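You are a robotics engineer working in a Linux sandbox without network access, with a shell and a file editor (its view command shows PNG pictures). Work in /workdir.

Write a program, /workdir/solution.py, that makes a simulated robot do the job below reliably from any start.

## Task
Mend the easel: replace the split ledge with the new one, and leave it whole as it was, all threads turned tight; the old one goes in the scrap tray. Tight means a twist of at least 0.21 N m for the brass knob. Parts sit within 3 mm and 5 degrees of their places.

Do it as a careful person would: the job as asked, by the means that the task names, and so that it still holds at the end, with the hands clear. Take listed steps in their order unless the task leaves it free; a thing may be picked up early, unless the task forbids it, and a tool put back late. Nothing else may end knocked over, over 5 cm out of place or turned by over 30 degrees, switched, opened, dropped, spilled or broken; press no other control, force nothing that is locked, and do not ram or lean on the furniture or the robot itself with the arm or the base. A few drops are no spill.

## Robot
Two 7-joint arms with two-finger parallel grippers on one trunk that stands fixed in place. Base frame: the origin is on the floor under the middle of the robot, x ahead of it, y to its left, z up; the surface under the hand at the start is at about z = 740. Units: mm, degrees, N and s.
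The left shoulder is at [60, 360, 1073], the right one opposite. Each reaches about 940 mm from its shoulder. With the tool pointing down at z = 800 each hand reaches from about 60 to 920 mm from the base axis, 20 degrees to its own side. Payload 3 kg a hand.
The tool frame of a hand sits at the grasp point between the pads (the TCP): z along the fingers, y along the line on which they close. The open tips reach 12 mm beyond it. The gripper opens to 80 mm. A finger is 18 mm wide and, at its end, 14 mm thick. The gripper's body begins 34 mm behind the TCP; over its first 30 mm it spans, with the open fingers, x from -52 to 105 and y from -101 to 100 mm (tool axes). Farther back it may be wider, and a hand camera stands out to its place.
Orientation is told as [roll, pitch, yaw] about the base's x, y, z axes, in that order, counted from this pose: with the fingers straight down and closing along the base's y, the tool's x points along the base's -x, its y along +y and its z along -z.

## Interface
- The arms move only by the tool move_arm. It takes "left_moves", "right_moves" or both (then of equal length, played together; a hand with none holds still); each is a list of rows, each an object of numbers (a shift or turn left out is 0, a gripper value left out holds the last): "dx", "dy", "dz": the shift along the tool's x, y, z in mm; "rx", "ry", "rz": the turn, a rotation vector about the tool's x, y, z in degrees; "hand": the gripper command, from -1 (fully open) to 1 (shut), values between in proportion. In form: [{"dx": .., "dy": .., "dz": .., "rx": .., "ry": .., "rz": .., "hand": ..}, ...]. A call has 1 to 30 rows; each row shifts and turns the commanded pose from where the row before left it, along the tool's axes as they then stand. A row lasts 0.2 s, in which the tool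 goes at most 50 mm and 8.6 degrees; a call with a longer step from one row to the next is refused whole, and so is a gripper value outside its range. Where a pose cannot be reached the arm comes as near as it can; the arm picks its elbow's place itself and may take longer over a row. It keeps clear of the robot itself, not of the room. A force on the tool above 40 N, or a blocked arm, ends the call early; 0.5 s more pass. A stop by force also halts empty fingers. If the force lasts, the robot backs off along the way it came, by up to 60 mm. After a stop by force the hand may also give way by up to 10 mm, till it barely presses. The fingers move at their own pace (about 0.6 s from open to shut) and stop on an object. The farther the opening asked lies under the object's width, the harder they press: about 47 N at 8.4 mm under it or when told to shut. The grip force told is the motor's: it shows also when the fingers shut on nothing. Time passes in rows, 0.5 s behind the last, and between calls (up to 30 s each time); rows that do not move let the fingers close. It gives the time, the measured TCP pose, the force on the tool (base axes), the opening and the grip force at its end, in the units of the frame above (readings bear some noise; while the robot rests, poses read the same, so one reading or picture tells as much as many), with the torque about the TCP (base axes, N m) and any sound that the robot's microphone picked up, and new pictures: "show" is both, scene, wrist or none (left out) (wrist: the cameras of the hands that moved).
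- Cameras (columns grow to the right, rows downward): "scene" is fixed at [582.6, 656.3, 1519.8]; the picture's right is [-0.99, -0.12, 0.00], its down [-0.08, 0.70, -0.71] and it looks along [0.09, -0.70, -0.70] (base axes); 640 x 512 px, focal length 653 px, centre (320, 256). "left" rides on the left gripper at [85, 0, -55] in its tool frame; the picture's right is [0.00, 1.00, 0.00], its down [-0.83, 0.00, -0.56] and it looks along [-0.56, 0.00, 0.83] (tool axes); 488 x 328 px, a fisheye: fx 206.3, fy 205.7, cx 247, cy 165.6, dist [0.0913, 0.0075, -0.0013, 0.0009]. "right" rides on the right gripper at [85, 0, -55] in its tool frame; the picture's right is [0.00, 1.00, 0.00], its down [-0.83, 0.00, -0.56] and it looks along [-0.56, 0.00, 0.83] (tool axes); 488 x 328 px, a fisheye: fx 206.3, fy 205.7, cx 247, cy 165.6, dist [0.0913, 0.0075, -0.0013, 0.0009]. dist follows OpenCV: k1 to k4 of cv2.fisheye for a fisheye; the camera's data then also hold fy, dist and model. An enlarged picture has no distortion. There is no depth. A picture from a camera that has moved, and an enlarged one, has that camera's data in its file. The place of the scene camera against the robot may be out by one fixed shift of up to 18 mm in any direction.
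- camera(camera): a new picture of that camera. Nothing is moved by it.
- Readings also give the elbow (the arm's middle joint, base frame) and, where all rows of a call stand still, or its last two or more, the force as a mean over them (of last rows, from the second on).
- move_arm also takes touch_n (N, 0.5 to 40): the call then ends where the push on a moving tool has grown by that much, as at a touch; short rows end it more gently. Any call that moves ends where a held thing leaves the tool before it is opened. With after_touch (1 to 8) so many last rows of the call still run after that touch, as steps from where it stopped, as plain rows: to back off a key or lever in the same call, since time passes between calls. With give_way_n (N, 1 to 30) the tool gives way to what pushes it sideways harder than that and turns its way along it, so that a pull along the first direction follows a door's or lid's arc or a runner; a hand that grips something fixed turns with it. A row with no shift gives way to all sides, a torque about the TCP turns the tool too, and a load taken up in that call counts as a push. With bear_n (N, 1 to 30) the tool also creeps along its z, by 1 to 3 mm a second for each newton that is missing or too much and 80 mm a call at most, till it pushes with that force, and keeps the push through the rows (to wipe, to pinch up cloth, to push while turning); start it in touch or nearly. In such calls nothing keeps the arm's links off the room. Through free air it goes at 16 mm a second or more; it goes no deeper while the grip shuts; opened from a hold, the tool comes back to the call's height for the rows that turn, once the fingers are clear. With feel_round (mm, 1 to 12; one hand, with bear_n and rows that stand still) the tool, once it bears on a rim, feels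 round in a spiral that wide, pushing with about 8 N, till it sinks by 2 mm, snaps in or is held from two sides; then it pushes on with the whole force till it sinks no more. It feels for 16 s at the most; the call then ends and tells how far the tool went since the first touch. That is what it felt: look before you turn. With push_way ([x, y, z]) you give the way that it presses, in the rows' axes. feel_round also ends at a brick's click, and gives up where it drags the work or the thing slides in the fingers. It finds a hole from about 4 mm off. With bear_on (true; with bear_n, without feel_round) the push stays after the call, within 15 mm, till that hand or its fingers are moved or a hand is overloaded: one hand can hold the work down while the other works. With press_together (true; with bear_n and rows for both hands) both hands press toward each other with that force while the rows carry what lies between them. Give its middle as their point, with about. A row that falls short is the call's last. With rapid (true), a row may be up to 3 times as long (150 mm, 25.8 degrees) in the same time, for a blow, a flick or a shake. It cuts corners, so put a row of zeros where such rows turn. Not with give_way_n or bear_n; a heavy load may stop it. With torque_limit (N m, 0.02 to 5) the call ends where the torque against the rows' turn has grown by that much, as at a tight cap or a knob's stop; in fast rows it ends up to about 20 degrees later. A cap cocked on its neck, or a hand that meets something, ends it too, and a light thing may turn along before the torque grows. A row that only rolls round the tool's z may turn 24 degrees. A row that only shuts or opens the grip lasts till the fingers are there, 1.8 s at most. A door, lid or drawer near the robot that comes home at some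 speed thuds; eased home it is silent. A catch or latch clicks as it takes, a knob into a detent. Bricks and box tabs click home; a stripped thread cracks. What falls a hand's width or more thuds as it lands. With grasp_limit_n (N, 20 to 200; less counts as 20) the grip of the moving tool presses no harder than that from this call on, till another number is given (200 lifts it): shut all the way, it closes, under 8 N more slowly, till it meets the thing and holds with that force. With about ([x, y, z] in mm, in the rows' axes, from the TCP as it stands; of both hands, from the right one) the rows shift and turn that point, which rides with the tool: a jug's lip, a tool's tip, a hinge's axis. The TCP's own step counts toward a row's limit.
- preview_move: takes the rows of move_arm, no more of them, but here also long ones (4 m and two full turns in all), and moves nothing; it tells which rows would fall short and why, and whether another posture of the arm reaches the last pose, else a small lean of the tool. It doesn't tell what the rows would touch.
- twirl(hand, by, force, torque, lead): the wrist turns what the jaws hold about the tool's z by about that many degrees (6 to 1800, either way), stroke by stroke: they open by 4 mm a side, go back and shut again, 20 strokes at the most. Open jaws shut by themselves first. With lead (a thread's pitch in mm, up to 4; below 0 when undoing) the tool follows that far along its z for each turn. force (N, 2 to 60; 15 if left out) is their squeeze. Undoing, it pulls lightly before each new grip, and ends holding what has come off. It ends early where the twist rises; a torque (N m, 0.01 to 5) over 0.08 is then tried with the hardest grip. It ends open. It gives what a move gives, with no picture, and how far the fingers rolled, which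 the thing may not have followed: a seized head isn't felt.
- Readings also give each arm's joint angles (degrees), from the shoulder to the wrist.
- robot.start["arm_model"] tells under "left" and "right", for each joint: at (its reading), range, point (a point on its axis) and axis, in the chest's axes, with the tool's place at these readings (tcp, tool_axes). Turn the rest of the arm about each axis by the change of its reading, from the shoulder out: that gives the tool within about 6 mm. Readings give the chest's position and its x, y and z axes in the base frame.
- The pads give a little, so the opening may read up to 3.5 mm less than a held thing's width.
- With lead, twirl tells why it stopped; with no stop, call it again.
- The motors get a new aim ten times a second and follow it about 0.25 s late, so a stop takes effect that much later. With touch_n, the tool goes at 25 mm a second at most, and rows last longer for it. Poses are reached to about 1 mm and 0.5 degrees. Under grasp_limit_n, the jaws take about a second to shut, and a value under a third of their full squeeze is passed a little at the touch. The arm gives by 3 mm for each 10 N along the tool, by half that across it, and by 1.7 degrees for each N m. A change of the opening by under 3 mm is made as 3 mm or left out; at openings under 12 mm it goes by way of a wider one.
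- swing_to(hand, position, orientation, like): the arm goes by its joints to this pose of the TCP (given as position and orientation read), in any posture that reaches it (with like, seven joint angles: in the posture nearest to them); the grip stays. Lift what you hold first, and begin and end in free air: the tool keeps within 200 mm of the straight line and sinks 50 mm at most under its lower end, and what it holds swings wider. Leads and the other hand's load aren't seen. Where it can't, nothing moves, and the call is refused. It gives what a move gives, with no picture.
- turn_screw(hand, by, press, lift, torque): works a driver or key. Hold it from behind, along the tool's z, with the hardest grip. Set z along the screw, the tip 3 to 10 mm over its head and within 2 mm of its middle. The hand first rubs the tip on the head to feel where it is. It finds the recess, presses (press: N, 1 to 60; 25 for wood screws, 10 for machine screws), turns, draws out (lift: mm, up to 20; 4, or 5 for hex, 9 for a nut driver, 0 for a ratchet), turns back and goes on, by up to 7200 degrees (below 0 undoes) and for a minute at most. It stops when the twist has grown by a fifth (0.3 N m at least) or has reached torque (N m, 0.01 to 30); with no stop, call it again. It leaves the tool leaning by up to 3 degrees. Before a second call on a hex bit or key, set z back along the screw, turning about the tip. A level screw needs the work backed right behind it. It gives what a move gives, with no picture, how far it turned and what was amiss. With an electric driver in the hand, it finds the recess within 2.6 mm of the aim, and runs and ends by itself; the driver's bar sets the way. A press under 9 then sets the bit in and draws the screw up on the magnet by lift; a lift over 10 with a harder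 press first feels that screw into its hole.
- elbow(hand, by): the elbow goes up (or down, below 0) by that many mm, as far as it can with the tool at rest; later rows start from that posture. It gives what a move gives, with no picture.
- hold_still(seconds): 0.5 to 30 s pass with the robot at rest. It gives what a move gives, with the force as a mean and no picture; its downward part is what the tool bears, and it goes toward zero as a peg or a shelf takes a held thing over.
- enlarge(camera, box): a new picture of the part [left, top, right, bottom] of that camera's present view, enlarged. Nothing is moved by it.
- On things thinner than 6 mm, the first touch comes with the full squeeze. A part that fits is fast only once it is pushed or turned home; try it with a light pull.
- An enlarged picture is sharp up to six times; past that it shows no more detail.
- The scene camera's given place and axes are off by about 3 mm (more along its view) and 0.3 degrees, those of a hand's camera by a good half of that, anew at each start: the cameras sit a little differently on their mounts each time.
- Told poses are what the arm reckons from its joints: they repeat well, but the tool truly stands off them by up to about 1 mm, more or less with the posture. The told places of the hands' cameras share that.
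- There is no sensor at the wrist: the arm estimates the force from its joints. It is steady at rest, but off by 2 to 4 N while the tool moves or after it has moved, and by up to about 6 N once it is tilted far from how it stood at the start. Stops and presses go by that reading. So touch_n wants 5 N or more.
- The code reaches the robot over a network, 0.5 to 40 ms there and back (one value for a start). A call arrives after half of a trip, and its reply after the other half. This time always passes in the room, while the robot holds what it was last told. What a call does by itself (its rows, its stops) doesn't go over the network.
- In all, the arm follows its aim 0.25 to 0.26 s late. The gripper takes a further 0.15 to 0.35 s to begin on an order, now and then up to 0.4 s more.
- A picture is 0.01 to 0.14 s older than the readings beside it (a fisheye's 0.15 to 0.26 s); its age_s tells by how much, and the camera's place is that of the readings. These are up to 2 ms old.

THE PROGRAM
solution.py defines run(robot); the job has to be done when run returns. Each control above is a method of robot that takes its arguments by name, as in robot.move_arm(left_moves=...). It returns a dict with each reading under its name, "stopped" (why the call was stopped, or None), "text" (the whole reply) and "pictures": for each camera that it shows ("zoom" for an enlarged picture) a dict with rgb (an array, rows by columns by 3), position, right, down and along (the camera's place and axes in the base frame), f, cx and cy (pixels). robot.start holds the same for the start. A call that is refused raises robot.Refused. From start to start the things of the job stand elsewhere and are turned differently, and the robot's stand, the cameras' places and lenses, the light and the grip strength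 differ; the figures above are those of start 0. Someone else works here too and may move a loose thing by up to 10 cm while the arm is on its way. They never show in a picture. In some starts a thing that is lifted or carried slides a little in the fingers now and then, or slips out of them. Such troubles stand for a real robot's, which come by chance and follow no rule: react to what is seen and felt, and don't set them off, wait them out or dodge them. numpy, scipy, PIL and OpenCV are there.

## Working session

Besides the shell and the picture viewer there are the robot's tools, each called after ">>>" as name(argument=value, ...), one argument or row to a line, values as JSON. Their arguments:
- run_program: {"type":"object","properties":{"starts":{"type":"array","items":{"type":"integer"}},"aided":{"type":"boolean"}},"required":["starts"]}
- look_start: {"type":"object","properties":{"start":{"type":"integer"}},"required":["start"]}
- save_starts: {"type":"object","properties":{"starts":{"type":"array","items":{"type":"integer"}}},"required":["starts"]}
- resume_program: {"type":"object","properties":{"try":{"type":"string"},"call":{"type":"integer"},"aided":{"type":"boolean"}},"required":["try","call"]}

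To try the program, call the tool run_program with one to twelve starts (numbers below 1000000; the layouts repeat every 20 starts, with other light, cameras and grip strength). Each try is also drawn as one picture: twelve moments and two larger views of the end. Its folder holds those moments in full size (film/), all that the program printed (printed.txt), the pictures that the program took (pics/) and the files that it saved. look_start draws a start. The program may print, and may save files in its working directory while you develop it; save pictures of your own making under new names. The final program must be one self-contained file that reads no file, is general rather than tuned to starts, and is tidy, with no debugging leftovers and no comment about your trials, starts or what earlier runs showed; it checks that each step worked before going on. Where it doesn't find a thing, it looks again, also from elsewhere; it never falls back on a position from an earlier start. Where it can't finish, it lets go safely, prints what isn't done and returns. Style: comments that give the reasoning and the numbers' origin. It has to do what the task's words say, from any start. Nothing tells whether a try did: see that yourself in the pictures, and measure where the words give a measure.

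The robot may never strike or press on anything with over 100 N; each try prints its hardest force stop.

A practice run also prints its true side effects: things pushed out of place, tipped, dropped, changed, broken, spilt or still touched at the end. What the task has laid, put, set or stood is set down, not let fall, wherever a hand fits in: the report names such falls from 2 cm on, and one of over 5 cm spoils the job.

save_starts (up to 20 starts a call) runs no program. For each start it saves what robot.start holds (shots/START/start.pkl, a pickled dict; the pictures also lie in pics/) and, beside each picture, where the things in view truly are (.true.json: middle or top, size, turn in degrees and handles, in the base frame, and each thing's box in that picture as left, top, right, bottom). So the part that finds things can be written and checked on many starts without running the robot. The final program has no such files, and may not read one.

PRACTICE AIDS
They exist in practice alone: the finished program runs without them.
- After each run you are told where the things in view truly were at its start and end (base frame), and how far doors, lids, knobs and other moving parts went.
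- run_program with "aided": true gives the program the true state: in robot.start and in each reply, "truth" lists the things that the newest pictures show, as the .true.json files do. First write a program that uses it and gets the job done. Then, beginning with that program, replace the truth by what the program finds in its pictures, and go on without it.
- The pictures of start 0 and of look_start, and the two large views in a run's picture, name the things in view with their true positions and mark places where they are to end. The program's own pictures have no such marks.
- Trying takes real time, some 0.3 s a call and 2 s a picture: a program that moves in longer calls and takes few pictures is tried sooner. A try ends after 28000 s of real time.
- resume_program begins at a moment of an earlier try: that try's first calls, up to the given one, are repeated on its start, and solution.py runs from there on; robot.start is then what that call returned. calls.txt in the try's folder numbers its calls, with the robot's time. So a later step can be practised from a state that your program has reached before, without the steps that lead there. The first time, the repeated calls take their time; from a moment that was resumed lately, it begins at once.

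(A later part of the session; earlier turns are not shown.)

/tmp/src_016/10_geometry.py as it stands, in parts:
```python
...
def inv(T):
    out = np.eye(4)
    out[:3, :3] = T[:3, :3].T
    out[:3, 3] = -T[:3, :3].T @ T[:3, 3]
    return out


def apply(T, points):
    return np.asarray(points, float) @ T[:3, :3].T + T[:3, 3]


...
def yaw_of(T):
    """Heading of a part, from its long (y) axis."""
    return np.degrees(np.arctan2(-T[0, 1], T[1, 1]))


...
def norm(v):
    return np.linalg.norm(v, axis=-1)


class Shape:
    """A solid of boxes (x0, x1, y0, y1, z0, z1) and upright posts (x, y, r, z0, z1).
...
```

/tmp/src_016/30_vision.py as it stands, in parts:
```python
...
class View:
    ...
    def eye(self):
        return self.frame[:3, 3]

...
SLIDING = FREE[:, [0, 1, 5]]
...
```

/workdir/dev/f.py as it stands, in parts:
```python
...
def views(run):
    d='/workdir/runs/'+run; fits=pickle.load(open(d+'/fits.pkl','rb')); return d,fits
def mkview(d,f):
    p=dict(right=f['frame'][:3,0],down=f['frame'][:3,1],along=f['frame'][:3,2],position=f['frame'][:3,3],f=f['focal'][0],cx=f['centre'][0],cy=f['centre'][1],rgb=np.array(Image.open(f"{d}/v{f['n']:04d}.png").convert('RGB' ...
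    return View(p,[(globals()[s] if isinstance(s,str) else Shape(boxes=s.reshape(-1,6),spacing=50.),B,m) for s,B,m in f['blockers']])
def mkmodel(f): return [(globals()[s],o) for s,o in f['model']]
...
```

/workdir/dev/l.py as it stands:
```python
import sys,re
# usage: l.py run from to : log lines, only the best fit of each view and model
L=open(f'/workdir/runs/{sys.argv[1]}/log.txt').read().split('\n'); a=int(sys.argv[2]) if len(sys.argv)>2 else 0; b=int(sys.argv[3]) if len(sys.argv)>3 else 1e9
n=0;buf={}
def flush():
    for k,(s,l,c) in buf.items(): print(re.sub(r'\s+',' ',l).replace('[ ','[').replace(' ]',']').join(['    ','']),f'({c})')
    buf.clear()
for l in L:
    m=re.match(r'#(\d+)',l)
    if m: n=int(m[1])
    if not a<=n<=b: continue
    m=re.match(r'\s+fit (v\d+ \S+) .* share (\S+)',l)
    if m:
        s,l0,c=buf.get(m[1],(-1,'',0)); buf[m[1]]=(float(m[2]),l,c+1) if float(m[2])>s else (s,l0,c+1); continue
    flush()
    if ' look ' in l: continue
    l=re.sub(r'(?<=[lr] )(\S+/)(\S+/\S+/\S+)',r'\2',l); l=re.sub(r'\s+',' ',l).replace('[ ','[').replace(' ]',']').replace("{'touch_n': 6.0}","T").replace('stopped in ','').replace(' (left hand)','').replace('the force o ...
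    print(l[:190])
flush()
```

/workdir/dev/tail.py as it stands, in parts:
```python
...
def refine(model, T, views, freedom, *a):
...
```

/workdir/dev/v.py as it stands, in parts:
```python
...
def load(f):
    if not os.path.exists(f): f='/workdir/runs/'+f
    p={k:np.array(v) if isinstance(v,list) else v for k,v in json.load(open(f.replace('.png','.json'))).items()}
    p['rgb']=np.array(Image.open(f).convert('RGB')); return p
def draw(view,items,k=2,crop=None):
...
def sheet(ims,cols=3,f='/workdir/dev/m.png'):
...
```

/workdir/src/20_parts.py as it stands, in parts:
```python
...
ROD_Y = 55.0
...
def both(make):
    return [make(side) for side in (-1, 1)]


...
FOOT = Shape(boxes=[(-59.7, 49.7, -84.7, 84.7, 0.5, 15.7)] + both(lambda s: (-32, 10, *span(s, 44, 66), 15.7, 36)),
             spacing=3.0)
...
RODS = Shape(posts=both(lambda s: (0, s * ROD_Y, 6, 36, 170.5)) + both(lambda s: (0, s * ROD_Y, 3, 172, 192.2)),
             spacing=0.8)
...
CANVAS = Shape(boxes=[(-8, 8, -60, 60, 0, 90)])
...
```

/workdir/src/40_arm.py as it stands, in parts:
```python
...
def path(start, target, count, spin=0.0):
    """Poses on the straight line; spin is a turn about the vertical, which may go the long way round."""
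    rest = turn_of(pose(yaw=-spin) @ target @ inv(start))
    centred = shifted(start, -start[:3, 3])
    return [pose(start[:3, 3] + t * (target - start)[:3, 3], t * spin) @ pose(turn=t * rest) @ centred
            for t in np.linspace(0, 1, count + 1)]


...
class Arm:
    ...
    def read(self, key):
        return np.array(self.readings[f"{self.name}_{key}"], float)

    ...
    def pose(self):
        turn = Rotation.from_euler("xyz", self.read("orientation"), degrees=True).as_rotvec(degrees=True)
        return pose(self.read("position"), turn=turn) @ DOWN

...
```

>>> resume_program(
  try="021_start15",
  call=495,
  aided=true,
)

```text
start 15: the program ran to its end; ended at 1312 s after 52 calls; force stops 0; side effects: none; picture: runs/023_start15/film.png
truly, at the start (base frame, mm): new ledge middle [588.0, 208.0, 760.0], turned -39.0 degrees; little canvas middle [553.0, 35.0, 844.0], turned -90.0 degrees; canvas holder middle [561.0, 35.0, 892.0], turned -90.0 degrees; crown bar middle [572.0, 35.0, 927.0], turned -90.0 degrees; brass knob middle [572.0, 90.0, 945.0], turned -90.0 degrees; brass knob middle [572.0, -20.0, 945.0], turned -90.0 degrees; split ledge middle [561.0, 35.0, 796.0], turned -90.0 degrees; easel scrap top [467.0, -200.0, 753.0], turned -90.0 degrees
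truly, at the end (base frame, mm): new ledge middle [564.0, 37.0, 796.0], turned -94.0 degrees; little canvas middle [556.0, 37.0, 844.0], turned -93.0 degrees; canvas holder middle [564.0, 36.0, 892.0], turned -93.0 degrees; crown bar middle [575.0, 35.0, 927.0], turned -94.0 degrees; brass knob middle [578.0, 91.0, 945.0], turned 136.0 degrees; brass knob middle [502.0, 415.0, 761.0], turned -9.0 degrees; split ledge middle [471.0, -201.0, 764.0], turned -90.0 degrees; easel scrap top [467.0, -200.0, 753.0], turned -90.0 degrees; scrap tray middle [467.0, -200.0, 763.0], turned -90.0 degrees; easel foot middle [569.0, 36.0, 845.0], turned -94.0 degrees; repair job board middle [527.0, 35.0, 744.0], turned -90.0 degrees; leaflet middle [910.0, 68.0, 873.0], turned -89.0 degrees
0', 'strokes: 2']
 961.4 [573.3, 90.1, 956.3] 134.9 knob -13.0 [573.0, 90.0, 949.0] crown -90.0 ['fingers rolled: 120.0', 'strokes: 2']
 978.0 [573.4, 90.0, 955.9] 134.8 knob -133.0 [573.0, 90.0, 949.0] crown -90.0 ['fingers rolled: 120.0', 'strokes: 2']
 994.2 [573.5, 89.7, 955.6] 134.9 knob 107.0 [573.0, 90.0, 948.0] crown -90.0 ['fingers rolled: 120.0', 'strokes: 2']
 1010.1 [573.4, 89.9, 955.3] 134.9 knob -13.0 [573.0, 90.0, 948.0] crown -90.0 ['fingers rolled: 120.0', 'strokes: 2']
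 1026.3 [572.8, 90.4, 954.8] 135.0 knob -132.0 [573.0, 90.0, 948.0] crown -90.0 ['fingers rolled: 120.0', 'strokes: 2']
 1042.5 [573.2, 90.0, 954.4] 135.0 knob 108.0 [573.0, 90.0, 947.0] crown -90.0 ['fingers rolled: 120.0', 'strokes: 2']
 1058.1 [573.2, 90.2, 953.4] 135.2 knob -12.0 [573.0, 90.0, 947.0] crown -90.0 ['fingers rolled: 120.0', 'strokes: 2']
 1073.3 [573.0, 90.4, 952.8] 135.2 knob -132.0 [573.0, 90.0, 947.0] crown -90.0 ['fingers rolled: 120.0', 'strokes: 2']
 1089.0 [572.6, 90.9, 952.3] 135.0 knob 108.0 [573.0, 90.0, 946.0] crown -90.0 ['fingers rolled: 120.0', 'strokes: 2']
 1104.5 [573.3, 90.2, 952.3] 135.4 knob -12.0 [573.0, 90.0, 946.0] crown -90.0 ['fingers rolled: 120.0', 'strokes: 2']
 1120.1 [572.8, 90.5, 952.0] 135.2 knob -131.0 [573.0, 90.0, 946.0] crown -90.0 ['fingers rolled: 120.0', 'strokes: 2']
 1144.3 [573.5, 90.6, 951.3] 158.3 knob 150.0 [574.0, 90.0, 945.0] crown -91.0 ['fingers rolled: 80.0', 'strokes: 3', 'ist at the wrist rose to the torque asked for']
 1172.7 [573.2, 90.3, 951.0] -163.4 knob 147.0 [574.0, 90.0, 945.0] crown -91.0 ['fingers rolled: 120.0', 'strokes: 3']
 1200.4 [574.2, 91.1, 951.3] -136.2 knob 146.0 [574.0, 91.0, 945.0] crown -91.0 ['fingers rolled: 90.0', 'strokes: 4', 'ist at the wrist rose to the torque asked for']
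 1218.9 [573.5, 90.5, 950.9] -136.1 knob 144.0 [574.0, 91.0, 945.0] crown -92.0 ['fingers rolled: 120.0', 'strokes: 3']
 1237.7 [574.0, 90.2, 951.0] -135.9 knob 142.0 [575.0, 91.0, 945.0] crown -92.0 ['fingers rolled: 120.0', 'strokes: 3']
 1256.8 [575.4, 90.6, 950.8] -135.3 knob 140.0 [575.0, 90.0, 945.0] crown -93.0 ['fingers rolled: 120.0', 'strokes: 3']
 1268.4 [575.7, 90.2, 950.9] 104.4 knob 139.0 [575.0, 90.0, 945.0] crown -93.0 ['fingers rolled: 120.0', 'strokes: 2']
 1287.0 [576.6, 89.7, 950.9] 104.2 knob 138.0 [575.0, 91.0, 945.0] crown -93.0 ['fingers rolled: 120.0', 'strokes: 2']
 1312.2 [578.2, 90.9, 951.0] 164.4 knob 136.0 [578.0, 91.0, 945.0] crown -94.0 ['fingers rolled: 120.0', 'strokes: 3']
```

```bash
cd /workdir; python3 - <<'EOF'
import re,glob,numpy as np
np.set_printoptions(precision=2,suppress=True,linewidth=220)
free=[];tight=[]
for r in sorted(glob.glob('runs/021_*')+glob.glob('runs/016_*')):
    txt=open(r+'/log.txt').read()
    for blk in re.split(r'== screw_on',txt)[1:]:
        tw=[np.array(m.split(),float) for m in re.findall(r'twist \[([^\]]*)\]',blk)]
        if not tw: continue
        new='021' in r
        nt=2 if new else 1
        free+=[t for t in tw[:-nt] if len(t)==24]
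        if new: tight.append(tw[-1])
        free+=[]
def W(t,f,n): return np.array([f(t[i-n:i]) for i in range(n,len(t)+1)])
print(len(free),len(tight))
for name,f,n in (('mean8',np.mean,8),('med8',np.median,8),('mean6',np.mean,6),('p75_8',lambda x:np.percentile(x,75),8),('p65_10',lambda x:np.percentile(x,65),10)):
    print(name,'free max',np.sort([W(t,f,n).max() for t in free])[-8:],'| tight first',np.sort([W(t,f,n)[0] for t in tight]))
for t in tight: print(t)
EOF
```

```text
34 13
mean8 free max [0.11 0.12 0.12 0.14 0.15 0.15 0.16 0.17] | tight first [0.21 0.22 0.24 0.26 0.29 0.31 0.32 0.32 0.35 0.36 0.36 0.4  0.43]
med8 free max [0.1  0.11 0.12 0.12 0.13 0.15 0.16 0.18] | tight first [0.18 0.24 0.25 0.28 0.3  0.3  0.3  0.32 0.35 0.36 0.36 0.4  0.41]
mean6 free max [0.14 0.16 0.18 0.18 0.18 0.19 0.2  0.23] | tight first [0.2  0.2  0.24 0.27 0.31 0.31 0.31 0.35 0.35 0.36 0.37 0.38 0.44]
p75_8 free max [0.15 0.15 0.2  0.22 0.22 0.27 0.27 0.31] | tight first [0.28 0.3  0.3  0.32 0.35 0.35 0.37 0.38 0.38 0.39 0.47 0.48 0.49]
p65_10 free max [0.12 0.13 0.14 0.14 0.14 0.16 0.17 0.19] | tight first [0.28 0.3  0.3  0.32 0.32 0.33 0.34 0.36 0.36 0.38 0.38 0.43 0.49]
[0.5  0.47 0.36 0.37 0.56 0.35 0.38 0.41 0.49 0.53 0.45 0.41]
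[0.37 0.46 0.22 0.36 0.53 0.33 0.44 0.48 0.23 0.31 0.48 0.29]
[0.34 0.37 0.52 0.23 0.28 0.38 0.13 0.3  0.2  0.23 0.4  0.21]
[0.36 0.33 0.33 0.49 0.3  0.39 0.34 0.38 0.19 0.07]
[0.21 0.37 0.43 0.19 0.25 0.39 0.17 0.3  0.39 0.31 0.41 0.35]
[ 0.14  0.32  0.33  0.33  0.3   0.19 -0.03  0.3   0.44  0.27  0.3   0.12  0.12  0.11  0.16  0.33  0.39  0.45]
[0.19 0.15 0.3  0.13 0.06 0.37 0.18 0.32 0.42 0.48 0.4  0.27]
[0.25 0.29 0.23 0.35 0.3  0.42 0.36 0.3  0.21 0.15 0.31 0.44]
[0.23 0.51 0.21 0.51 0.38 0.34 0.48 0.24 0.38 0.36 0.36 0.49]
[ 0.22  0.22  0.29  0.22  0.28 -0.03  0.27  0.28  0.26  0.38  0.36  0.21]
[0.34 0.14 0.36 0.42 0.35 0.49 0.38 0.36 0.48 0.23 0.23 0.4 ]
[0.3  0.1  0.23 0.5  0.11 0.22 0.31 0.27 0.31 0.19 0.08 0.32 0.26]
[0.2  0.52 0.27 0.38 0.27 0.22 0.34 0.33 0.42 0.29 0.27 0.33]
```

```bash
cd /workdir; ls runs/021_start1 | grep -v '^v'; cat runs/021_start1/printed.txt | head -3; python3 - <<'EOF'
import re,glob,pickle,numpy as np,sys
sys.path.insert(0,'dev')
from v import *
for r in sorted(glob.glob('runs/021_*')+glob.glob('runs/016_*')):
    fits=pickle.load(open(r+'/fits.pkl','rb')); out=[]
    seated={int(m[1]) for m in re.finditer(r'#(\d+) look \S+ \[.*\] \S*is_seated',open(r+'/log.txt').read())}
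    for n in sorted(seated):
        f=[g for g in fits if g['n']==n][-1]
        e=inv(f['T0'])@f['T']; out.append(f"{f['model'][0][0]} {e[0,3]:+.1f} {e[1,3]:+.1f} {yaw_of(e):+.1f}")
    print(r[5:].ljust(12),' | '.join(out))
EOF
```

```text
calls.txt
film
film.png
fits.pkl
log.txt
pics
printed.txt
solution.py
twist 0.00/-0.03(24) 0.36/0.07(24) 0.50/0.44(12)
twist 0.03/-0.01(24) 0.00/-0.07(24) 0.18/0.09(24) 0.25/0.21(24) 0.46/0.37(12)
The easel is mended, and the split ledge lies in the scrap tray.
016_start0   LEDGE +0.3 +0.6 +0.5 | CANVAS +0.2 +0.2 +0.1 | HOLDER +0.5 -0.3 -0.5 | CROWN -0.1 +0.5 -0.1
016_start14  LEDGE +0.2 +0.4 +0.4 | CANVAS +0.2 -0.5 +0.0 | HOLDER +0.6 -0.3 -0.7 | CROWN -0.0 +0.4 -0.0
016_start2   
016_start4   LEDGE -0.0 -1.2 -0.1 | CANVAS +0.3 -0.1 +0.1 | HOLDER -0.1 -1.7 -0.1 | CROWN +0.4 +1.1 +0.4
016_start5   LEDGE +0.2 +0.0 +0.2 | CANVAS +0.3 -1.0 -0.2 | HOLDER +0.8 -1.1 -0.9 | CROWN +0.1 +0.0 +0.1
016_start7   LEDGE +0.0 +0.2 +0.0 | CANVAS -0.0 -1.8 -0.1 | HOLDER +0.2 -0.4 -0.3 | CROWN -0.1 -0.2 -0.1
021_start1   LEDGE -0.3 -0.4 -0.6 | CANVAS +0.7 +0.2 -0.2 | HOLDER +0.2 -1.4 +0.2 | CROWN +1.0 +0.1 -0.3
021_start10  LEDGE +0.1 +0.4 +0.2 | CANVAS +1.3 -0.0 +0.1 | HOLDER +0.0 -0.2 -0.2 | CROWN +0.0 -0.2 +0.1
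021_start15  LEDGE +0.4 +1.2 +0.3 | CANVAS +0.3 +2.2 +0.4 | HOLDER +0.8 -0.1 -0.4 | CROWN +0.1 -0.8 +0.1
021_start18  LEDGE +0.2 +0.5 +0.1 | CANVAS -0.2 -0.4 +0.3 | HOLDER +0.7 -0.5 -1.0 | CROWN +1.1 -0.1 +0.0
021_start19  LEDGE +0.3 +0.3 +0.4 | CANVAS +0.7 -0.1 +0.8 | HOLDER +0.7 -0.7 -0.5 | CROWN +0.1 -0.8 +0.2
021_start2   LEDGE -0.1 -0.3 -0.4 | CANVAS +0.1 +0.1 -0.0 | HOLDER +1.0 -1.4 -0.7 | CROWN +0.1 +0.1 -0.0
```

```bash
cd /workdir; python3 dev/l.py 021_start15 373 397 | cut -c1-150; cd dev; K=1.3 python3 f.py 2 021_start15 385 386 396 456
```

```text
#373 655s l go/travel/move [413. 43. 928.] [0. 0. -90.] F[0.8 0. -0.2] Tz 0.33 w48.5 g0.1 q7 -48 
#374 656s l go/travel/move [413.3 43. 888.5] [-0.1 0. -90.] F[-0.6 0.1 0.4] Tz 0.23 w48.5 g0.1 q7 -48 
     fit v375 CANVAS [413.44 34.97 749.62] [0.17 -0.16 0.4] share 0.95 moved [-0.01 1.23 2.37] (3)
#376 658s l pick/reach_round/set_fingers [413.3 43. 888.6] [-0.1 0. -90.] F[-0.7 0.1 0.5] Tz 0.22 w34.3 g0.0 q7 -48 
#377 658s l go/travel/move [413. 42.8 873.9] [0.3 0.4 -89.5] F[-0.9 1.2 0.9] Tz 0.27 w34.3 g0.1 q7 -46 
#378 661s l reach_round/feel_to/move T [413.5 42.7 828.] [0.2 -0.1 -89.5] F[0.6 -0.9 1.9] Tz 0.25 w34.3 g0.0 q7 -46 
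#379 663s l reach_round/feel_to/move T [413.2 43. 819.2] [0.2 -0.1 -89.5] F[-0.5 -0.6 2.2] Tz 0.26 w34.3 g0.0 q7 -46 
     fit v380 CANVAS [413.4 34.82 748.97] [0.17 -0.16 0.47] share 0.92 moved [0.02 -1.77 -2.42] (3)
#381 665s l pick/clasp/set_fingers [413.2 43. 819.3] [0.1 0.2 -89.8] F[-0.3 -0.6 1.6] Tz 0.31 w15.6 g36.6 q7 -46 
#382 666s l withdraw/rise/move [413.4 43.3 869.5] [0. 0.2 -89.8] F[0.2 -0.2 -2.3] Tz -0.07 w15.6 g37.2 q7 -47 
#383 667s l go/travel/move [412.4 42.9 914.] [0. 0.2 -89.8] F[-1. 1.1 -0.3] Tz 0.03 w15.6 g37.1 q7 -48 
#384 669s l go/travel/move [483.5 33.3 1034.9] [0. 0.2 -89.8] F[0.1 0.6 -1.8] Tz 0.19 w15.6 g37.0 q7 -52 
     fit v385 EASEL [573.52 34.07 749.4] [0. 0. -0.04] share 0.49 moved [0.18 0.36 0.] (3)
     fit v385 RODS [573.26 34.16 749.4] [0. 0. -0.05] share 0.56 moved [-0.26 0.08 0.] (1)
== see_load left
     fit v386 CANVAS [483.43 25.12 964.52] [0.22 0. 0.2] share 0.90 moved [-0.1 -0.04 -0.04] (1)
 in hand [-0.45 -0.1 0.35] [-0. 0.02 -0.]
#387 675s l go/travel/move [554.2 43.2 1034.1] [0.2 -0.1 -89.9] F[-1.8 0.1 -0.3] Tz 0.25 w15.6 g37.1 q7 -57 
#388 682s l put_on/feel_to/move T [553.4 41.6 892.2] [0.2 -0.1 -90.4] F[-0.1 -0.4 1.1] Tz 0.19 w15.6 g37.0 q7 -58 
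#389 683s l put_on/feel_to/move T [553.5 41.4 882.] [0.2 -0.1 -90.4] F[-0.5 0.1 0.7] Tz 0.12 w15.6 g36.9 q7 -58 
#390 685s l put_on/feel_to/move T [553.8 42.7 873.6] [-0.2 0.3 -89.9] F[-0.6 0. 0.8] Tz 0.3 w15.6 g36.7 q7 -58 
#391 686s l put_on/feel_to/move T [554.9 43.4 869.6] [-0.3 -0.3 -89.9] F[-0.5 0.4 1.9] Tz 0.12 w15.6 g37.4 q7 -59 STOP row 5: touch; the commanded pos
#392 688s l put_on/feel_to/move T [554.8 42.1 869.1] [0. 0.2 -90.1] F[0.3 1.1 1.5] Tz 0.13 w15.6 g37.3 q7 -58 STOP row 5: touch; the commanded pose no
#393 689s l put_on/let_go/set_fingers [554.8 42.1 869.1] [0.1 0.2 -90.1] F[0.4 1.2 1.8] Tz 0.15 w33.7 g0.0 q7 -58 
#394 690s l withdraw/rise/move [554.7 42.3 927.5] [0.1 0.2 -90.1] F[-0.6 -0.8 -0.6] Tz 0.21 w33.7 g0.1 q7 -58 
== is_seated left canvas
#395 691s l go/travel/move [543.1 34. 1014.2] [0.1 0.2 -90.1] F[-0.4 0.2 -2.] Tz -0.13 w33.7 g0.0 q7 -56 
     fit v396 EASEL [574.11 31.31 749.4] [0. 0. -0.33] share 0.40 moved [-0.16 -2.85 0.] (3)
     fit v396 CANVAS [554.9 33.5 799.4] [0. 0. 0.1] share 0.72 moved [0.29 2.16 0.] (1)
== put_on canvas holder
#397 700s l go/travel/move [420.4 364.3 974.8] [-0.2 -0.3 -90.1] F[-0.4 -1.1 0.1] Tz 0.22 w33.7 g0.1 q7 -83 
(1268, 1268, 3)
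```

View /workdir/dev/m.png

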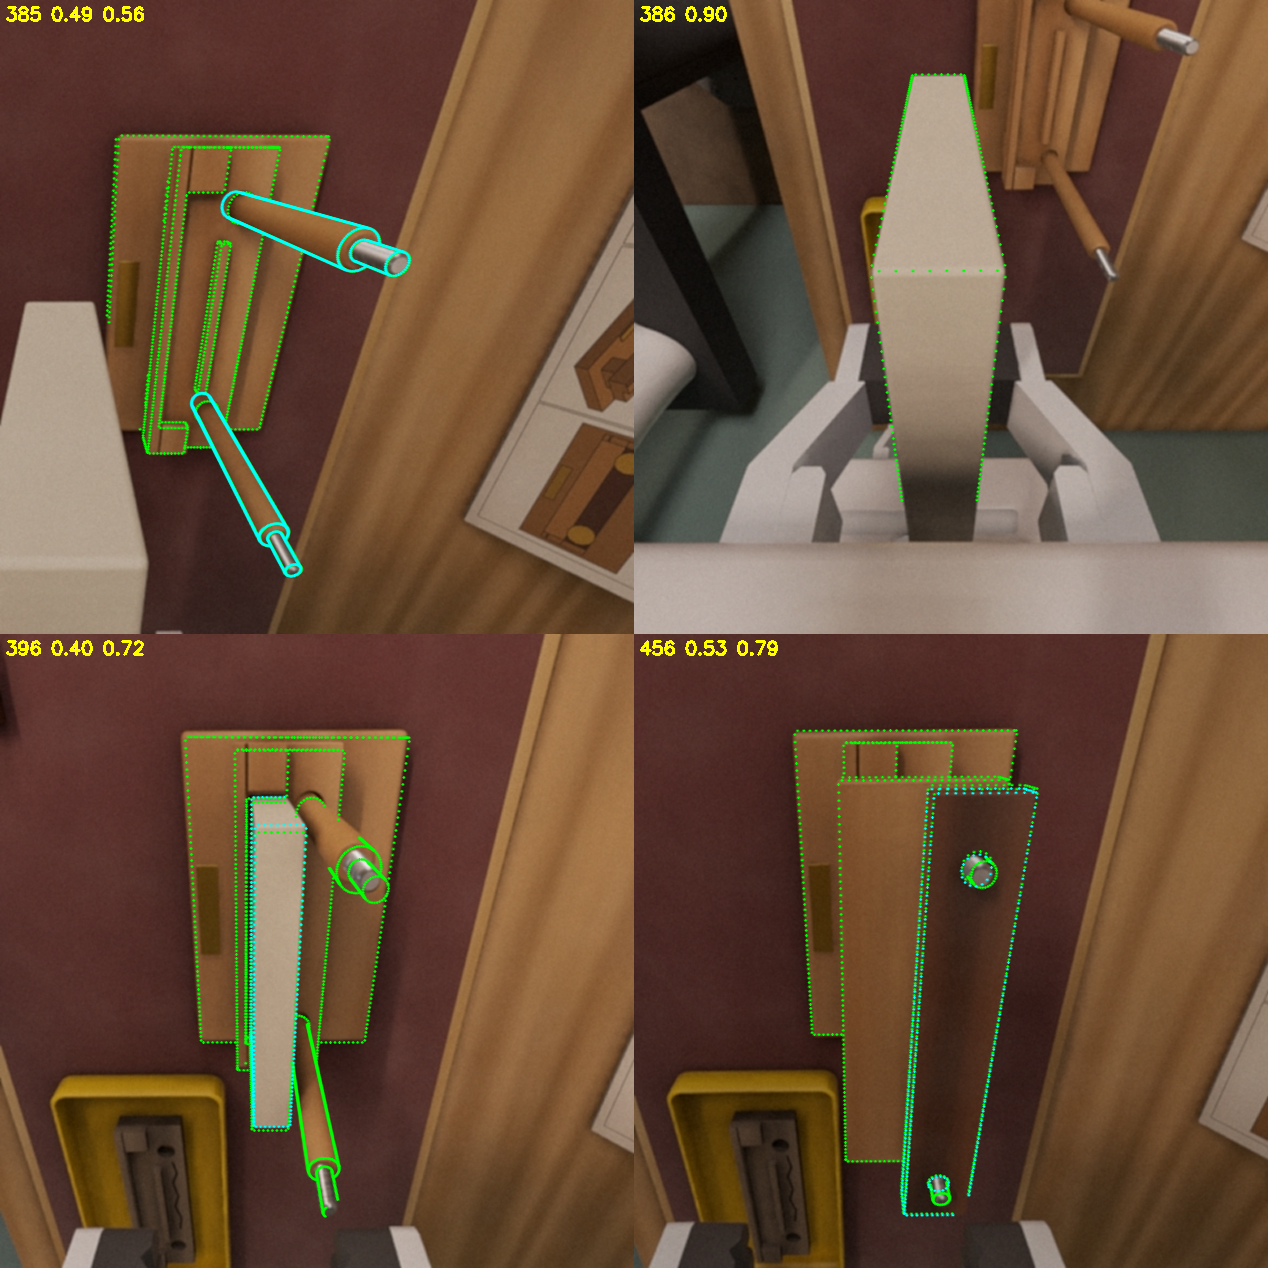

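```bash
cd /workdir; grep "fit v396" runs/021_start15/log.txt; cd dev; cat > t12.py <<'EOF'
from f import *
d,fits=views('021_start15'); f=[g for g in fits if g['n']==396][0]; v=mkview(d,f); model=mkmodel(f)
for dy in (-3,-2,-1,0,1):
  T0=pose((573.3,34.2+dy,749.4))
  T,s=refine(model,T0,[v],SLIDING,(1.3,.9,.9)); print(dy,T[:3,3],yaw_of(T),s)
T0=pose((573.3,34.2,749.4)); T=T0
for r in (3,2,1.3,.9): T,s=refine(model,T,[v],SLIDING,(r,)); print(r,T[:3,3],yaw_of(T),s)
T,s=refine(model,T0,[v],SLIDING,(1.3,.9,.9))
sheet([draw(v,[(model,T)],2.4,20),draw(v,[],2.4)[150:1100,300:850]],2)
EOF
python3 t12.py
```

```text
      fit v396 EASEL [574.11  31.23 749.4 ] [ 0.    0.   -0.32] share 0.38 moved [ 0.85 -2.93  0.  ]
      fit v396 EASEL [574.11  31.31 749.4 ] [ 0.    0.   -0.33] share 0.40 moved [-0.16 -2.85  0.  ]
      fit v396 EASEL [574.11  31.23 749.4 ] [ 0.    0.   -0.32] share 0.38 moved [-0.15  0.07  0.  ]
      fit v396 CANVAS [554.9  33.5 799.4] [0.  0.  0.1] share 0.72 moved [0.29 2.16 0.  ]
-3 [574.11  31.23 749.4 ] -0.3201770624598241 0.3817589576547231
-2 [574.11  31.23 749.4 ] -0.31992500094413284 0.3817589576547231
-1 [574.09  31.32 749.4 ] -0.34050379322379715 0.39306736429038586
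0 [573.79  33.39 749.4 ] -0.7728734720527326 0.3776271186440678
1 [573.65  34.54 749.4 ] -0.9171606094438595 0.35206499661475965
3 [573.8  33.2 749.4] -0.25167827793359693 0.7522063815342838
2 [573.94  32.03 749.4 ] -0.2851556255630222 0.6617150573936529
1.3 [574.09  31.33 749.4 ] -0.3061583137206601 0.5049051667756703
0.9 [574.11  31.23 749.4 ] -0.31371170038372864 0.38371335504885995
(950, 1006, 3)
```

View /workdir/dev/m.png

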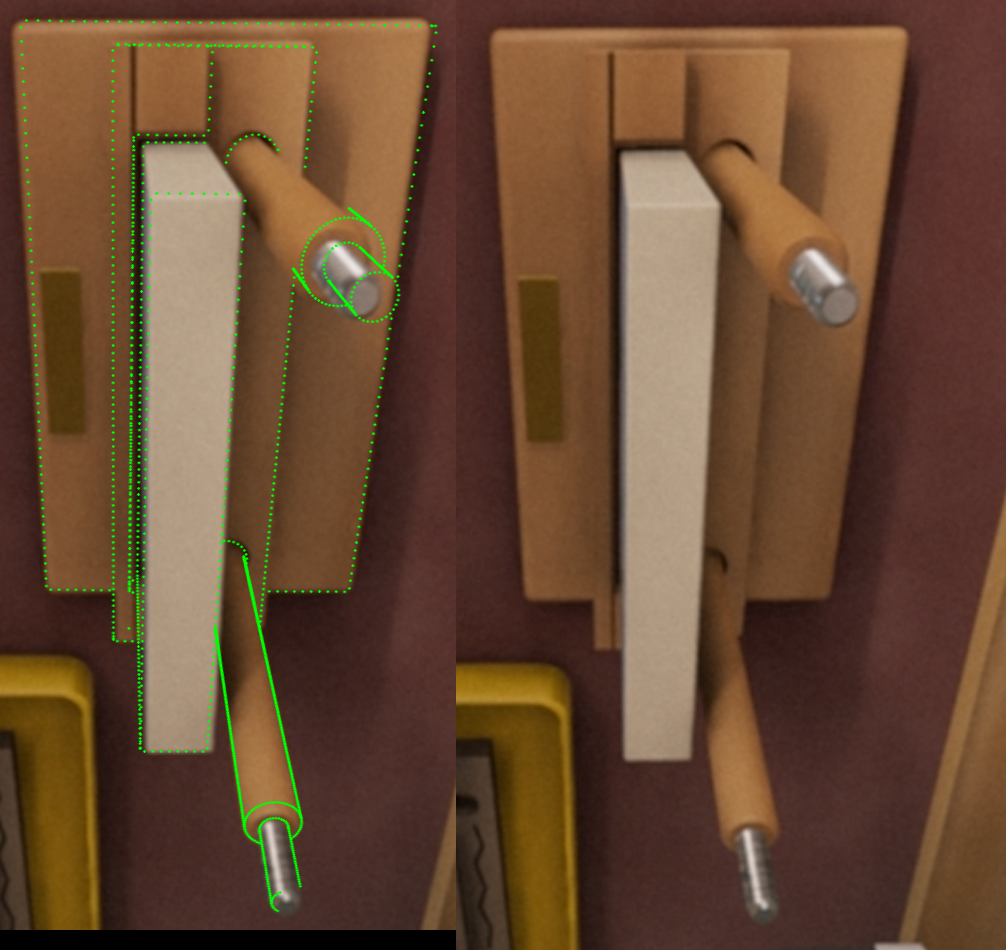

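```bash
cd /workdir/dev; cat > b7.py <<'EOF'
from f import *
import re,collections
def rods(sp,r=6,rs=3): return Shape(posts=both(lambda s: (0, s * ROD_Y, r, 36, 170.5)) + both(lambda s: (0, s * ROD_Y, rs, 172, 192.2)),spacing=sp)
def foot(sp): return Shape(boxes=FOOT.boxes.reshape(-1,6),spacing=sp)
V={'all.8':(FOOT,RODS,1),'all2':(FOOT,rods(2.),1),'rig.8/3':(FOOT,RODS,0),'rig1.2/2':(foot(2.),rods(1.2),0),'rig1.2/1':(foot(1.),rods(1.2),0),'thin1.2/2':(foot(2.),rods(1.2,5.85,2.8),0),'nocanvas':(foot(2.),rods(1.2),2)}
R=collections.defaultdict(list);S=collections.defaultdict(list); rng=np.random.default_rng(0)
for run in sys.argv[2:]:
    d,fits=views(run); seq=[]
    for l in open(d+'/log.txt'):
        m=re.match(r'#(\d+) look left \[.*\] (\S*(put_on|screw_on)\S*see_easel/examine\S*)',l)
        if m: seq.append((int(m[1]),'is_seated' in m[2],'line_up/see_easel' in m[2]))
    for (a,sa,_),(b,_,lb) in zip(seq,seq[1:]):
        if not(sa and lb): continue
        ref=[g for g in fits if g['n']==b][-1]['T']; res=collections.defaultdict(list)
        for n in a,b:
            g=[h for h in fits if h['n']==n][0]; v=mkview(d,g); base=list(v.blockers); parts=mkmodel(g)[2:]
            T0=ref@pose((*rng.uniform(-1.5,1.5,2),0),rng.uniform(-1.5,1.5))
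            for k,(F,Rd,al) in V.items():
                use=parts if al==1 else [p for p in parts if p[0] is not CANVAS] if al==2 else []
                v.blockers=base+[(s,ref@o,1.0) for s,o in parts if not any(s is u for u,_ in use)]
                T,s=refine([(F,np.eye(4)),(Rd,np.eye(4))]+use,T0,[v],SLIDING); res[k].append(T); S[k].append(s)
        for k,(A,B) in res.items(): R[k].append(norm(apply(A,[(0,55,0),(0,-55,0)])-apply(B,[(0,55,0),(0,-55,0)])).max())
pickle.dump((dict(R),dict(S)),open(sys.argv[1],'wb'))
EOF
(timeout 570 python3 b7.py /tmp/a.pk 021_start{1,2,10,15,18,19} &  timeout 570 python3 b7.py /tmp/b.pk 016_start{0,4,5,7,14}; wait); cat > b7r.py <<'EOF'
import pickle,numpy as np
np.set_printoptions(precision=2,suppress=True,linewidth=220)
(a,sa),(b,sb)=[pickle.load(open(f,'rb')) for f in('/tmp/a.pk','/tmp/b.pk')]
for k in a:
    r=np.array(a[k]+b[k]); print(k.ljust(10),len(r),'median %.2f mean %.2f'%(np.median(r),r.mean()),np.sort(r)[-8:],'share min',np.sort(sa[k]+sb[k])[:3])
EOF
python3 b7r.py
```

```text
all.8      44 median 0.79 mean 0.90 [1.27 1.34 1.38 1.54 1.65 1.99 2.09 2.32] share min [0.21 0.26 0.34]
all2       44 median 0.84 mean 0.95 [1.45 1.51 1.52 1.54 1.55 1.71 2.1  2.67] share min [0.26 0.33 0.34]
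rig.8/3    44 median 0.76 mean 0.96 [1.15 1.63 1.66 1.88 1.99 2.17 3.03 4.7 ] share min [0.22 0.24 0.29]
rig1.2/2   44 median 0.69 mean 0.99 [1.66 1.71 1.95 1.97 2.31 2.61 2.79 4.8 ] share min [0.21 0.23 0.33]
rig1.2/1   44 median 0.76 mean 1.03 [1.72 1.99 2.02 2.04 2.34 2.49 2.82 3.84] share min [0.2  0.31 0.42]
thin1.2/2  44 median 0.84 mean 1.06 [1.65 1.98 1.98 2.3  2.6  2.74 2.79 3.85] share min [0.21 0.23 0.3 ]
nocanvas   44 median 0.72 mean 0.89 [1.14 1.22 1.68 1.83 1.89 2.03 2.37 3.31] share min [0.19 0.23 0.32]
```

```bash
cd /workdir && wc -l src/*.py && cat src/10_geometry.py src/20_parts.py
```

```text
  170 src/10_geometry.py
   57 src/20_parts.py
  220 src/30_vision.py
  192 src/40_arm.py
  721 src/50_job.py
 1360 total
from contextlib import suppress
from functools import lru_cache

import cv2
import numpy as np
from scipy.spatial.transform import Rotation

# ---------------------------------------------------------------------------
# Poses are 4x4 matrices in mm; angles are in degrees.
# ---------------------------------------------------------------------------


def pose(at=(0, 0, 0), yaw=0.0, turn=None):
    T = np.eye(4)
    T[:3, :3] = Rotation.from_rotvec([0, 0, yaw] if turn is None else turn, degrees=True).as_matrix()
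    T[:3, 3] = at
    return T


def inv(T):
    out = np.eye(4)
    out[:3, :3] = T[:3, :3].T
    out[:3, 3] = -T[:3, :3].T @ T[:3, 3]
    return out


def apply(T, points):
    return np.asarray(points, float) @ T[:3, :3].T + T[:3, 3]


def turn_of(T):
    return Rotation.from_matrix(T[:3, :3]).as_rotvec(degrees=True)


def yaw_of(T):
    """Heading of a part, from its long (y) axis."""
    return np.degrees(np.arctan2(-T[0, 1], T[1, 1]))


def tilt_of(T):
    return np.degrees(np.arccos(np.clip(T[2, 2], -1, 1)))


def wrap(angle):
    return (angle + 180) % 360 - 180


def shifted(T, by):
    return pose(by) @ T


def norm(v):
    return np.linalg.norm(v, axis=-1)


class Shape:
    """A solid of boxes (x0, x1, y0, y1, z0, z1) and upright posts (x, y, r, z0, z1).

    Holes are given like posts and only add their rims to the outline.
    """

    def __init__(self, boxes=(), posts=(), holes=(), spacing=2.0):
        self.boxes = np.array(boxes, float).reshape(-1, 3, 2)
        self.posts = np.array(posts, float).reshape(-1, 5)
        self.spacing = spacing
        points, tangents = [], []
        for box in self.boxes:
            for axis in range(3):
                a, b = [k for k in range(3) if k != axis]
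                for i in range(2):
                    for j in range(2):
                        run = self._spread(*box[axis])
                        P = np.zeros((len(run), 3))
                        P[:, axis], P[:, a], P[:, b] = run, box[a, i], box[b, j]
                        # A crease has solid in one or three of the four quarters round it.
                        solid = sum(self.contains(P + 0.05 * (s * np.eye(3)[a] + t * np.eye(3)[b]))
                                    for s in (-1, 1) for t in (-1, 1))
                        P = P[solid % 2 == 1]
                        points.append(P)
                        tangents.append(np.tile(np.eye(3)[axis], (len(P), 1)))
        for x, y, r, z0, z1 in [*self.posts, *holes]:
            angle = self._spread(0, 2 * np.pi * r, 0.75) / r
            c, s = np.cos(angle), np.sin(angle)
            for z in (z0, z1):
                points.append(np.c_[x + r * c, y + r * s, 0 * c + z])
                tangents.append(np.c_[-s, c, 0 * c])
        self.points, self.tangents = np.vstack(points), np.vstack(tangents)
        self.low, self.high = self.points.min(0), self.points.max(0)
        self.middle = (self.low + self.high) / 2
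        self.blocks = [*self.boxes, *(np.array([(x - r, x + r), (y - r, y + r), (z0, z1)])
                                      for x, y, r, z0, z1 in self.posts)]

    def _spread(self, start, end, density=1.0):
        n = max(1, int((end - start) / (self.spacing * density)))
        return start + (np.arange(n) + 0.5) * (end - start) / n

    def contains(self, P):
        inside = np.zeros(len(P), bool)
        for box in self.boxes:
            inside |= ((P > box[:, 0]) & (P < box[:, 1])).all(1)
        for x, y, r, z0, z1 in self.posts:
            inside |= (norm(P[:, :2] - (x, y)) < r) & (P[:, 2] > z0) & (P[:, 2] < z1)
        return inside.astype(int)

    def distance(self, P):
        """Least distance from any of the points to the solid (0 inside)."""
        gaps = [norm(np.maximum(np.maximum(box[:, 0] - P, P - box[:, 1]), 0)).min() for box in self.boxes]
        for x, y, r, z0, z1 in self.posts:
            radial = np.maximum(norm(P[:, :2] - (x, y)) - r, 0)
            gaps.append(np.hypot(radial, np.maximum(np.maximum(z0 - P[:, 2], P[:, 2] - z1), 0)).min())
        return min(gaps)

    def hides(self, P, eye, margin):
        """Which of the points the solid, grown by the margin, hides from the eye."""
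        ray = eye - P
        ray = np.where(np.abs(ray) < 1e-9, 1e-9, ray)
        hidden = np.zeros(len(P), bool)
        for box in self.boxes:
            t0, t1 = (box[:, 0] - margin - P) / ray, (box[:, 1] + margin - P) / ray
            hidden |= np.maximum(np.minimum(t0, t1).max(1), 0) < np.minimum(np.maximum(t0, t1).min(1), 1)
        for x, y, r, z0, z1 in self.posts:
            offset = P[:, :2] - (x, y)
            a = (ray[:, :2] ** 2).sum(1)
            b = (offset * ray[:, :2]).sum(1)
            square = b * b - a * ((offset ** 2).sum(1) - (r + margin) ** 2)
            root = np.sqrt(np.maximum(square, 0))
            t0, t1 = (z0 - margin - P[:, 2]) / ray[:, 2], (z1 + margin - P[:, 2]) / ray[:, 2]
            enter = np.maximum(np.maximum((-b - root) / a, np.minimum(t0, t1)), 0)
            leave = np.minimum(np.minimum((-b + root) / a, np.maximum(t0, t1)), 1)
            hidden |= (square > 0) & (enter < leave)
        return hidden

    def outline(self, eye):
        """The edge points, with their directions, that an eye at this place sees."""
        points, tangents = [self.points], [self.tangents]
        for x, y, r, z0, z1 in self.posts:
            away = eye[:2] - (x, y)
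            spread = np.arccos(min(r / max(norm(away), 1e-6), 1.0))
            z = self._spread(z0, z1, 0.75)
            for angle in np.arctan2(away[1], away[0]) + np.array([-spread, spread]):
                points.append(np.c_[0 * z + x + r * np.cos(angle), 0 * z + y + r * np.sin(angle), z])
                tangents.append(np.tile([0.0, 0.0, 1.0], (len(z), 1)))
        points, tangents = np.vstack(points), np.vstack(tangents)
        seen = ~self.hides(points, eye, -0.05)
        return points[seen], tangents[seen]


def gap(bodies, others):
    """Least distance between two lists of (shape, pose), looked at up to 60 mm."""
    least = 60.0
    for a, A in bodies:
        for b, B in others:
            between = inv(B) @ A
            if norm(apply(between, a.middle) - b.middle) < (norm(a.high - a.low) + norm(b.high - b.low)) / 2 + least:
                least = min(least, b.distance(apply(between, a.points)), a.distance(apply(inv(between), b.points)))
    return least


def rise_to_clear(points, others, margin):
    """How far the points have to rise to pass over the (shape, pose) list by the margin."""
    rise = -np.inf
    for shape, T in others:
        local, up = apply(inv(T), points), np.where(np.abs(T[2, :3]) < 1e-9, 1e-9, T[2, :3])
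        for block in shape.blocks:
            t0, t1 = (block[:, 0] - margin - local) / up, (block[:, 1] + margin - local) / up
            enter, leave = np.minimum(t0, t1).max(1), np.maximum(t0, t1).min(1)
            rise = max(rise, leave[enter < leave].max(initial=-np.inf))
    return rise


# ---------------------------------------------------------------------------
# The parts, measured in enlarged pictures. Each has its origin on its
# underside, midway between the rods if it has holes for them; x points to the
# easel's back and y along it.
# ---------------------------------------------------------------------------
ROD_Y = 55.0
STUD_TOP = 193.0
KNOB_Z = 184.0  # a knob that is screwed home; its thread takes 6 mm higher
BOARD_Z = 749.0  # the 9 mm work board on a table at about 740; felt more exactly later


def both(make):
    return [make(side) for side in (-1, 1)]


def span(side, near, far):
    return sorted((side * near, side * far))


# The foot's edges are rounded, so its outline lies a little inside its 110 x 170 x 16.
FOOT = Shape(boxes=[(-59.7, 49.7, -84.7, 84.7, 0.5, 15.7)] + both(lambda s: (-32, 10, *span(s, 44, 66), 15.7, 36)),
             spacing=3.0)
# The rods are what parts are aimed at, so their outline is set closely, to weigh more in a fit.
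RODS = Shape(posts=both(lambda s: (0, s * ROD_Y, 6, 36, 170.5)) + both(lambda s: (0, s * ROD_Y, 3, 172, 192.2)),
             spacing=0.8)
LEDGE = Shape(boxes=[(-35, 13, -80, 80, 0, 14), (-35, -30, -80, 80, 14, 22), (-9.5, -5, -40, 40, 14, 22)]
              + both(lambda s: (-30, -12.2, *span(s, 62.2, 80), 14, 22)),
              holes=both(lambda s: (0, s * ROD_Y, 6.9, 0, 14)))
CANVAS = Shape(boxes=[(-8, 8, -60, 60, 0, 90)])
HOLDER = Shape(boxes=[(-35, 13, -72, 72, 0, 14), (-35, -30, -45, 45, -7, 0)],
               holes=both(lambda s: (0, s * ROD_Y, 6.9, 0, 14)))
CROWN = Shape(boxes=[(-12, 12, -72, 72, 0, 12)], holes=both(lambda s: (0, s * ROD_Y, 3.75, 0, 12)))
KNOB = Shape(posts=[(0, 0, 8, 0, 12), (0, 0, 13.8, 12, 22)], spacing=1.2)
TRAY = Shape(boxes=[(-60, 60, -115, 115, 0, 3)] + both(lambda s: (*span(s, 57, 60), -115, 115, 3, 28))
             + both(lambda s: (-57, 57, *span(s, 112, 115), 3, 28)), spacing=4.0)
LEAFLET = Shape(boxes=[(0, 1, -210, 210, 0, 297)], spacing=8.0)  # A3; it leans back by 30 degrees
LITTER = Shape(boxes=[(0, 1200, -800, 800, 0, 28)], spacing=500.0)  # as high as the tray and any lying part


@lru_cache
def hand_shape(opening):
    """The gripper in its tool frame: from the data sheet, and from pictures for the fingers."""
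    half = opening / 2
    return Shape(boxes=[(-20, 20, -101, 100, -50, -34), (-32, 32, -101, 100, -100, -50),  # body
                        (-52, -30, -21, 21, -92, -45), (30, 70, -8, 8, -105, -60),  # back box, camera arm
                        (66, 105, -16, 16, -75, -36)]  # camera
                 + both(lambda s: (-9, 9, *span(s, half, half + 15), -10, 12))
                 + both(lambda s: (-11, 11, *span(s, half + 4, half + 28), -34, -10)),
                 posts=[(0, 0, 44, -260, -112)], spacing=6.0)


@lru_cache
def finger_shape(opening):
    """What of the gripper can hide things from its own camera."""
    return Shape(boxes=np.delete(hand_shape(opening).boxes, [3, 4], axis=0), spacing=50.0)
```

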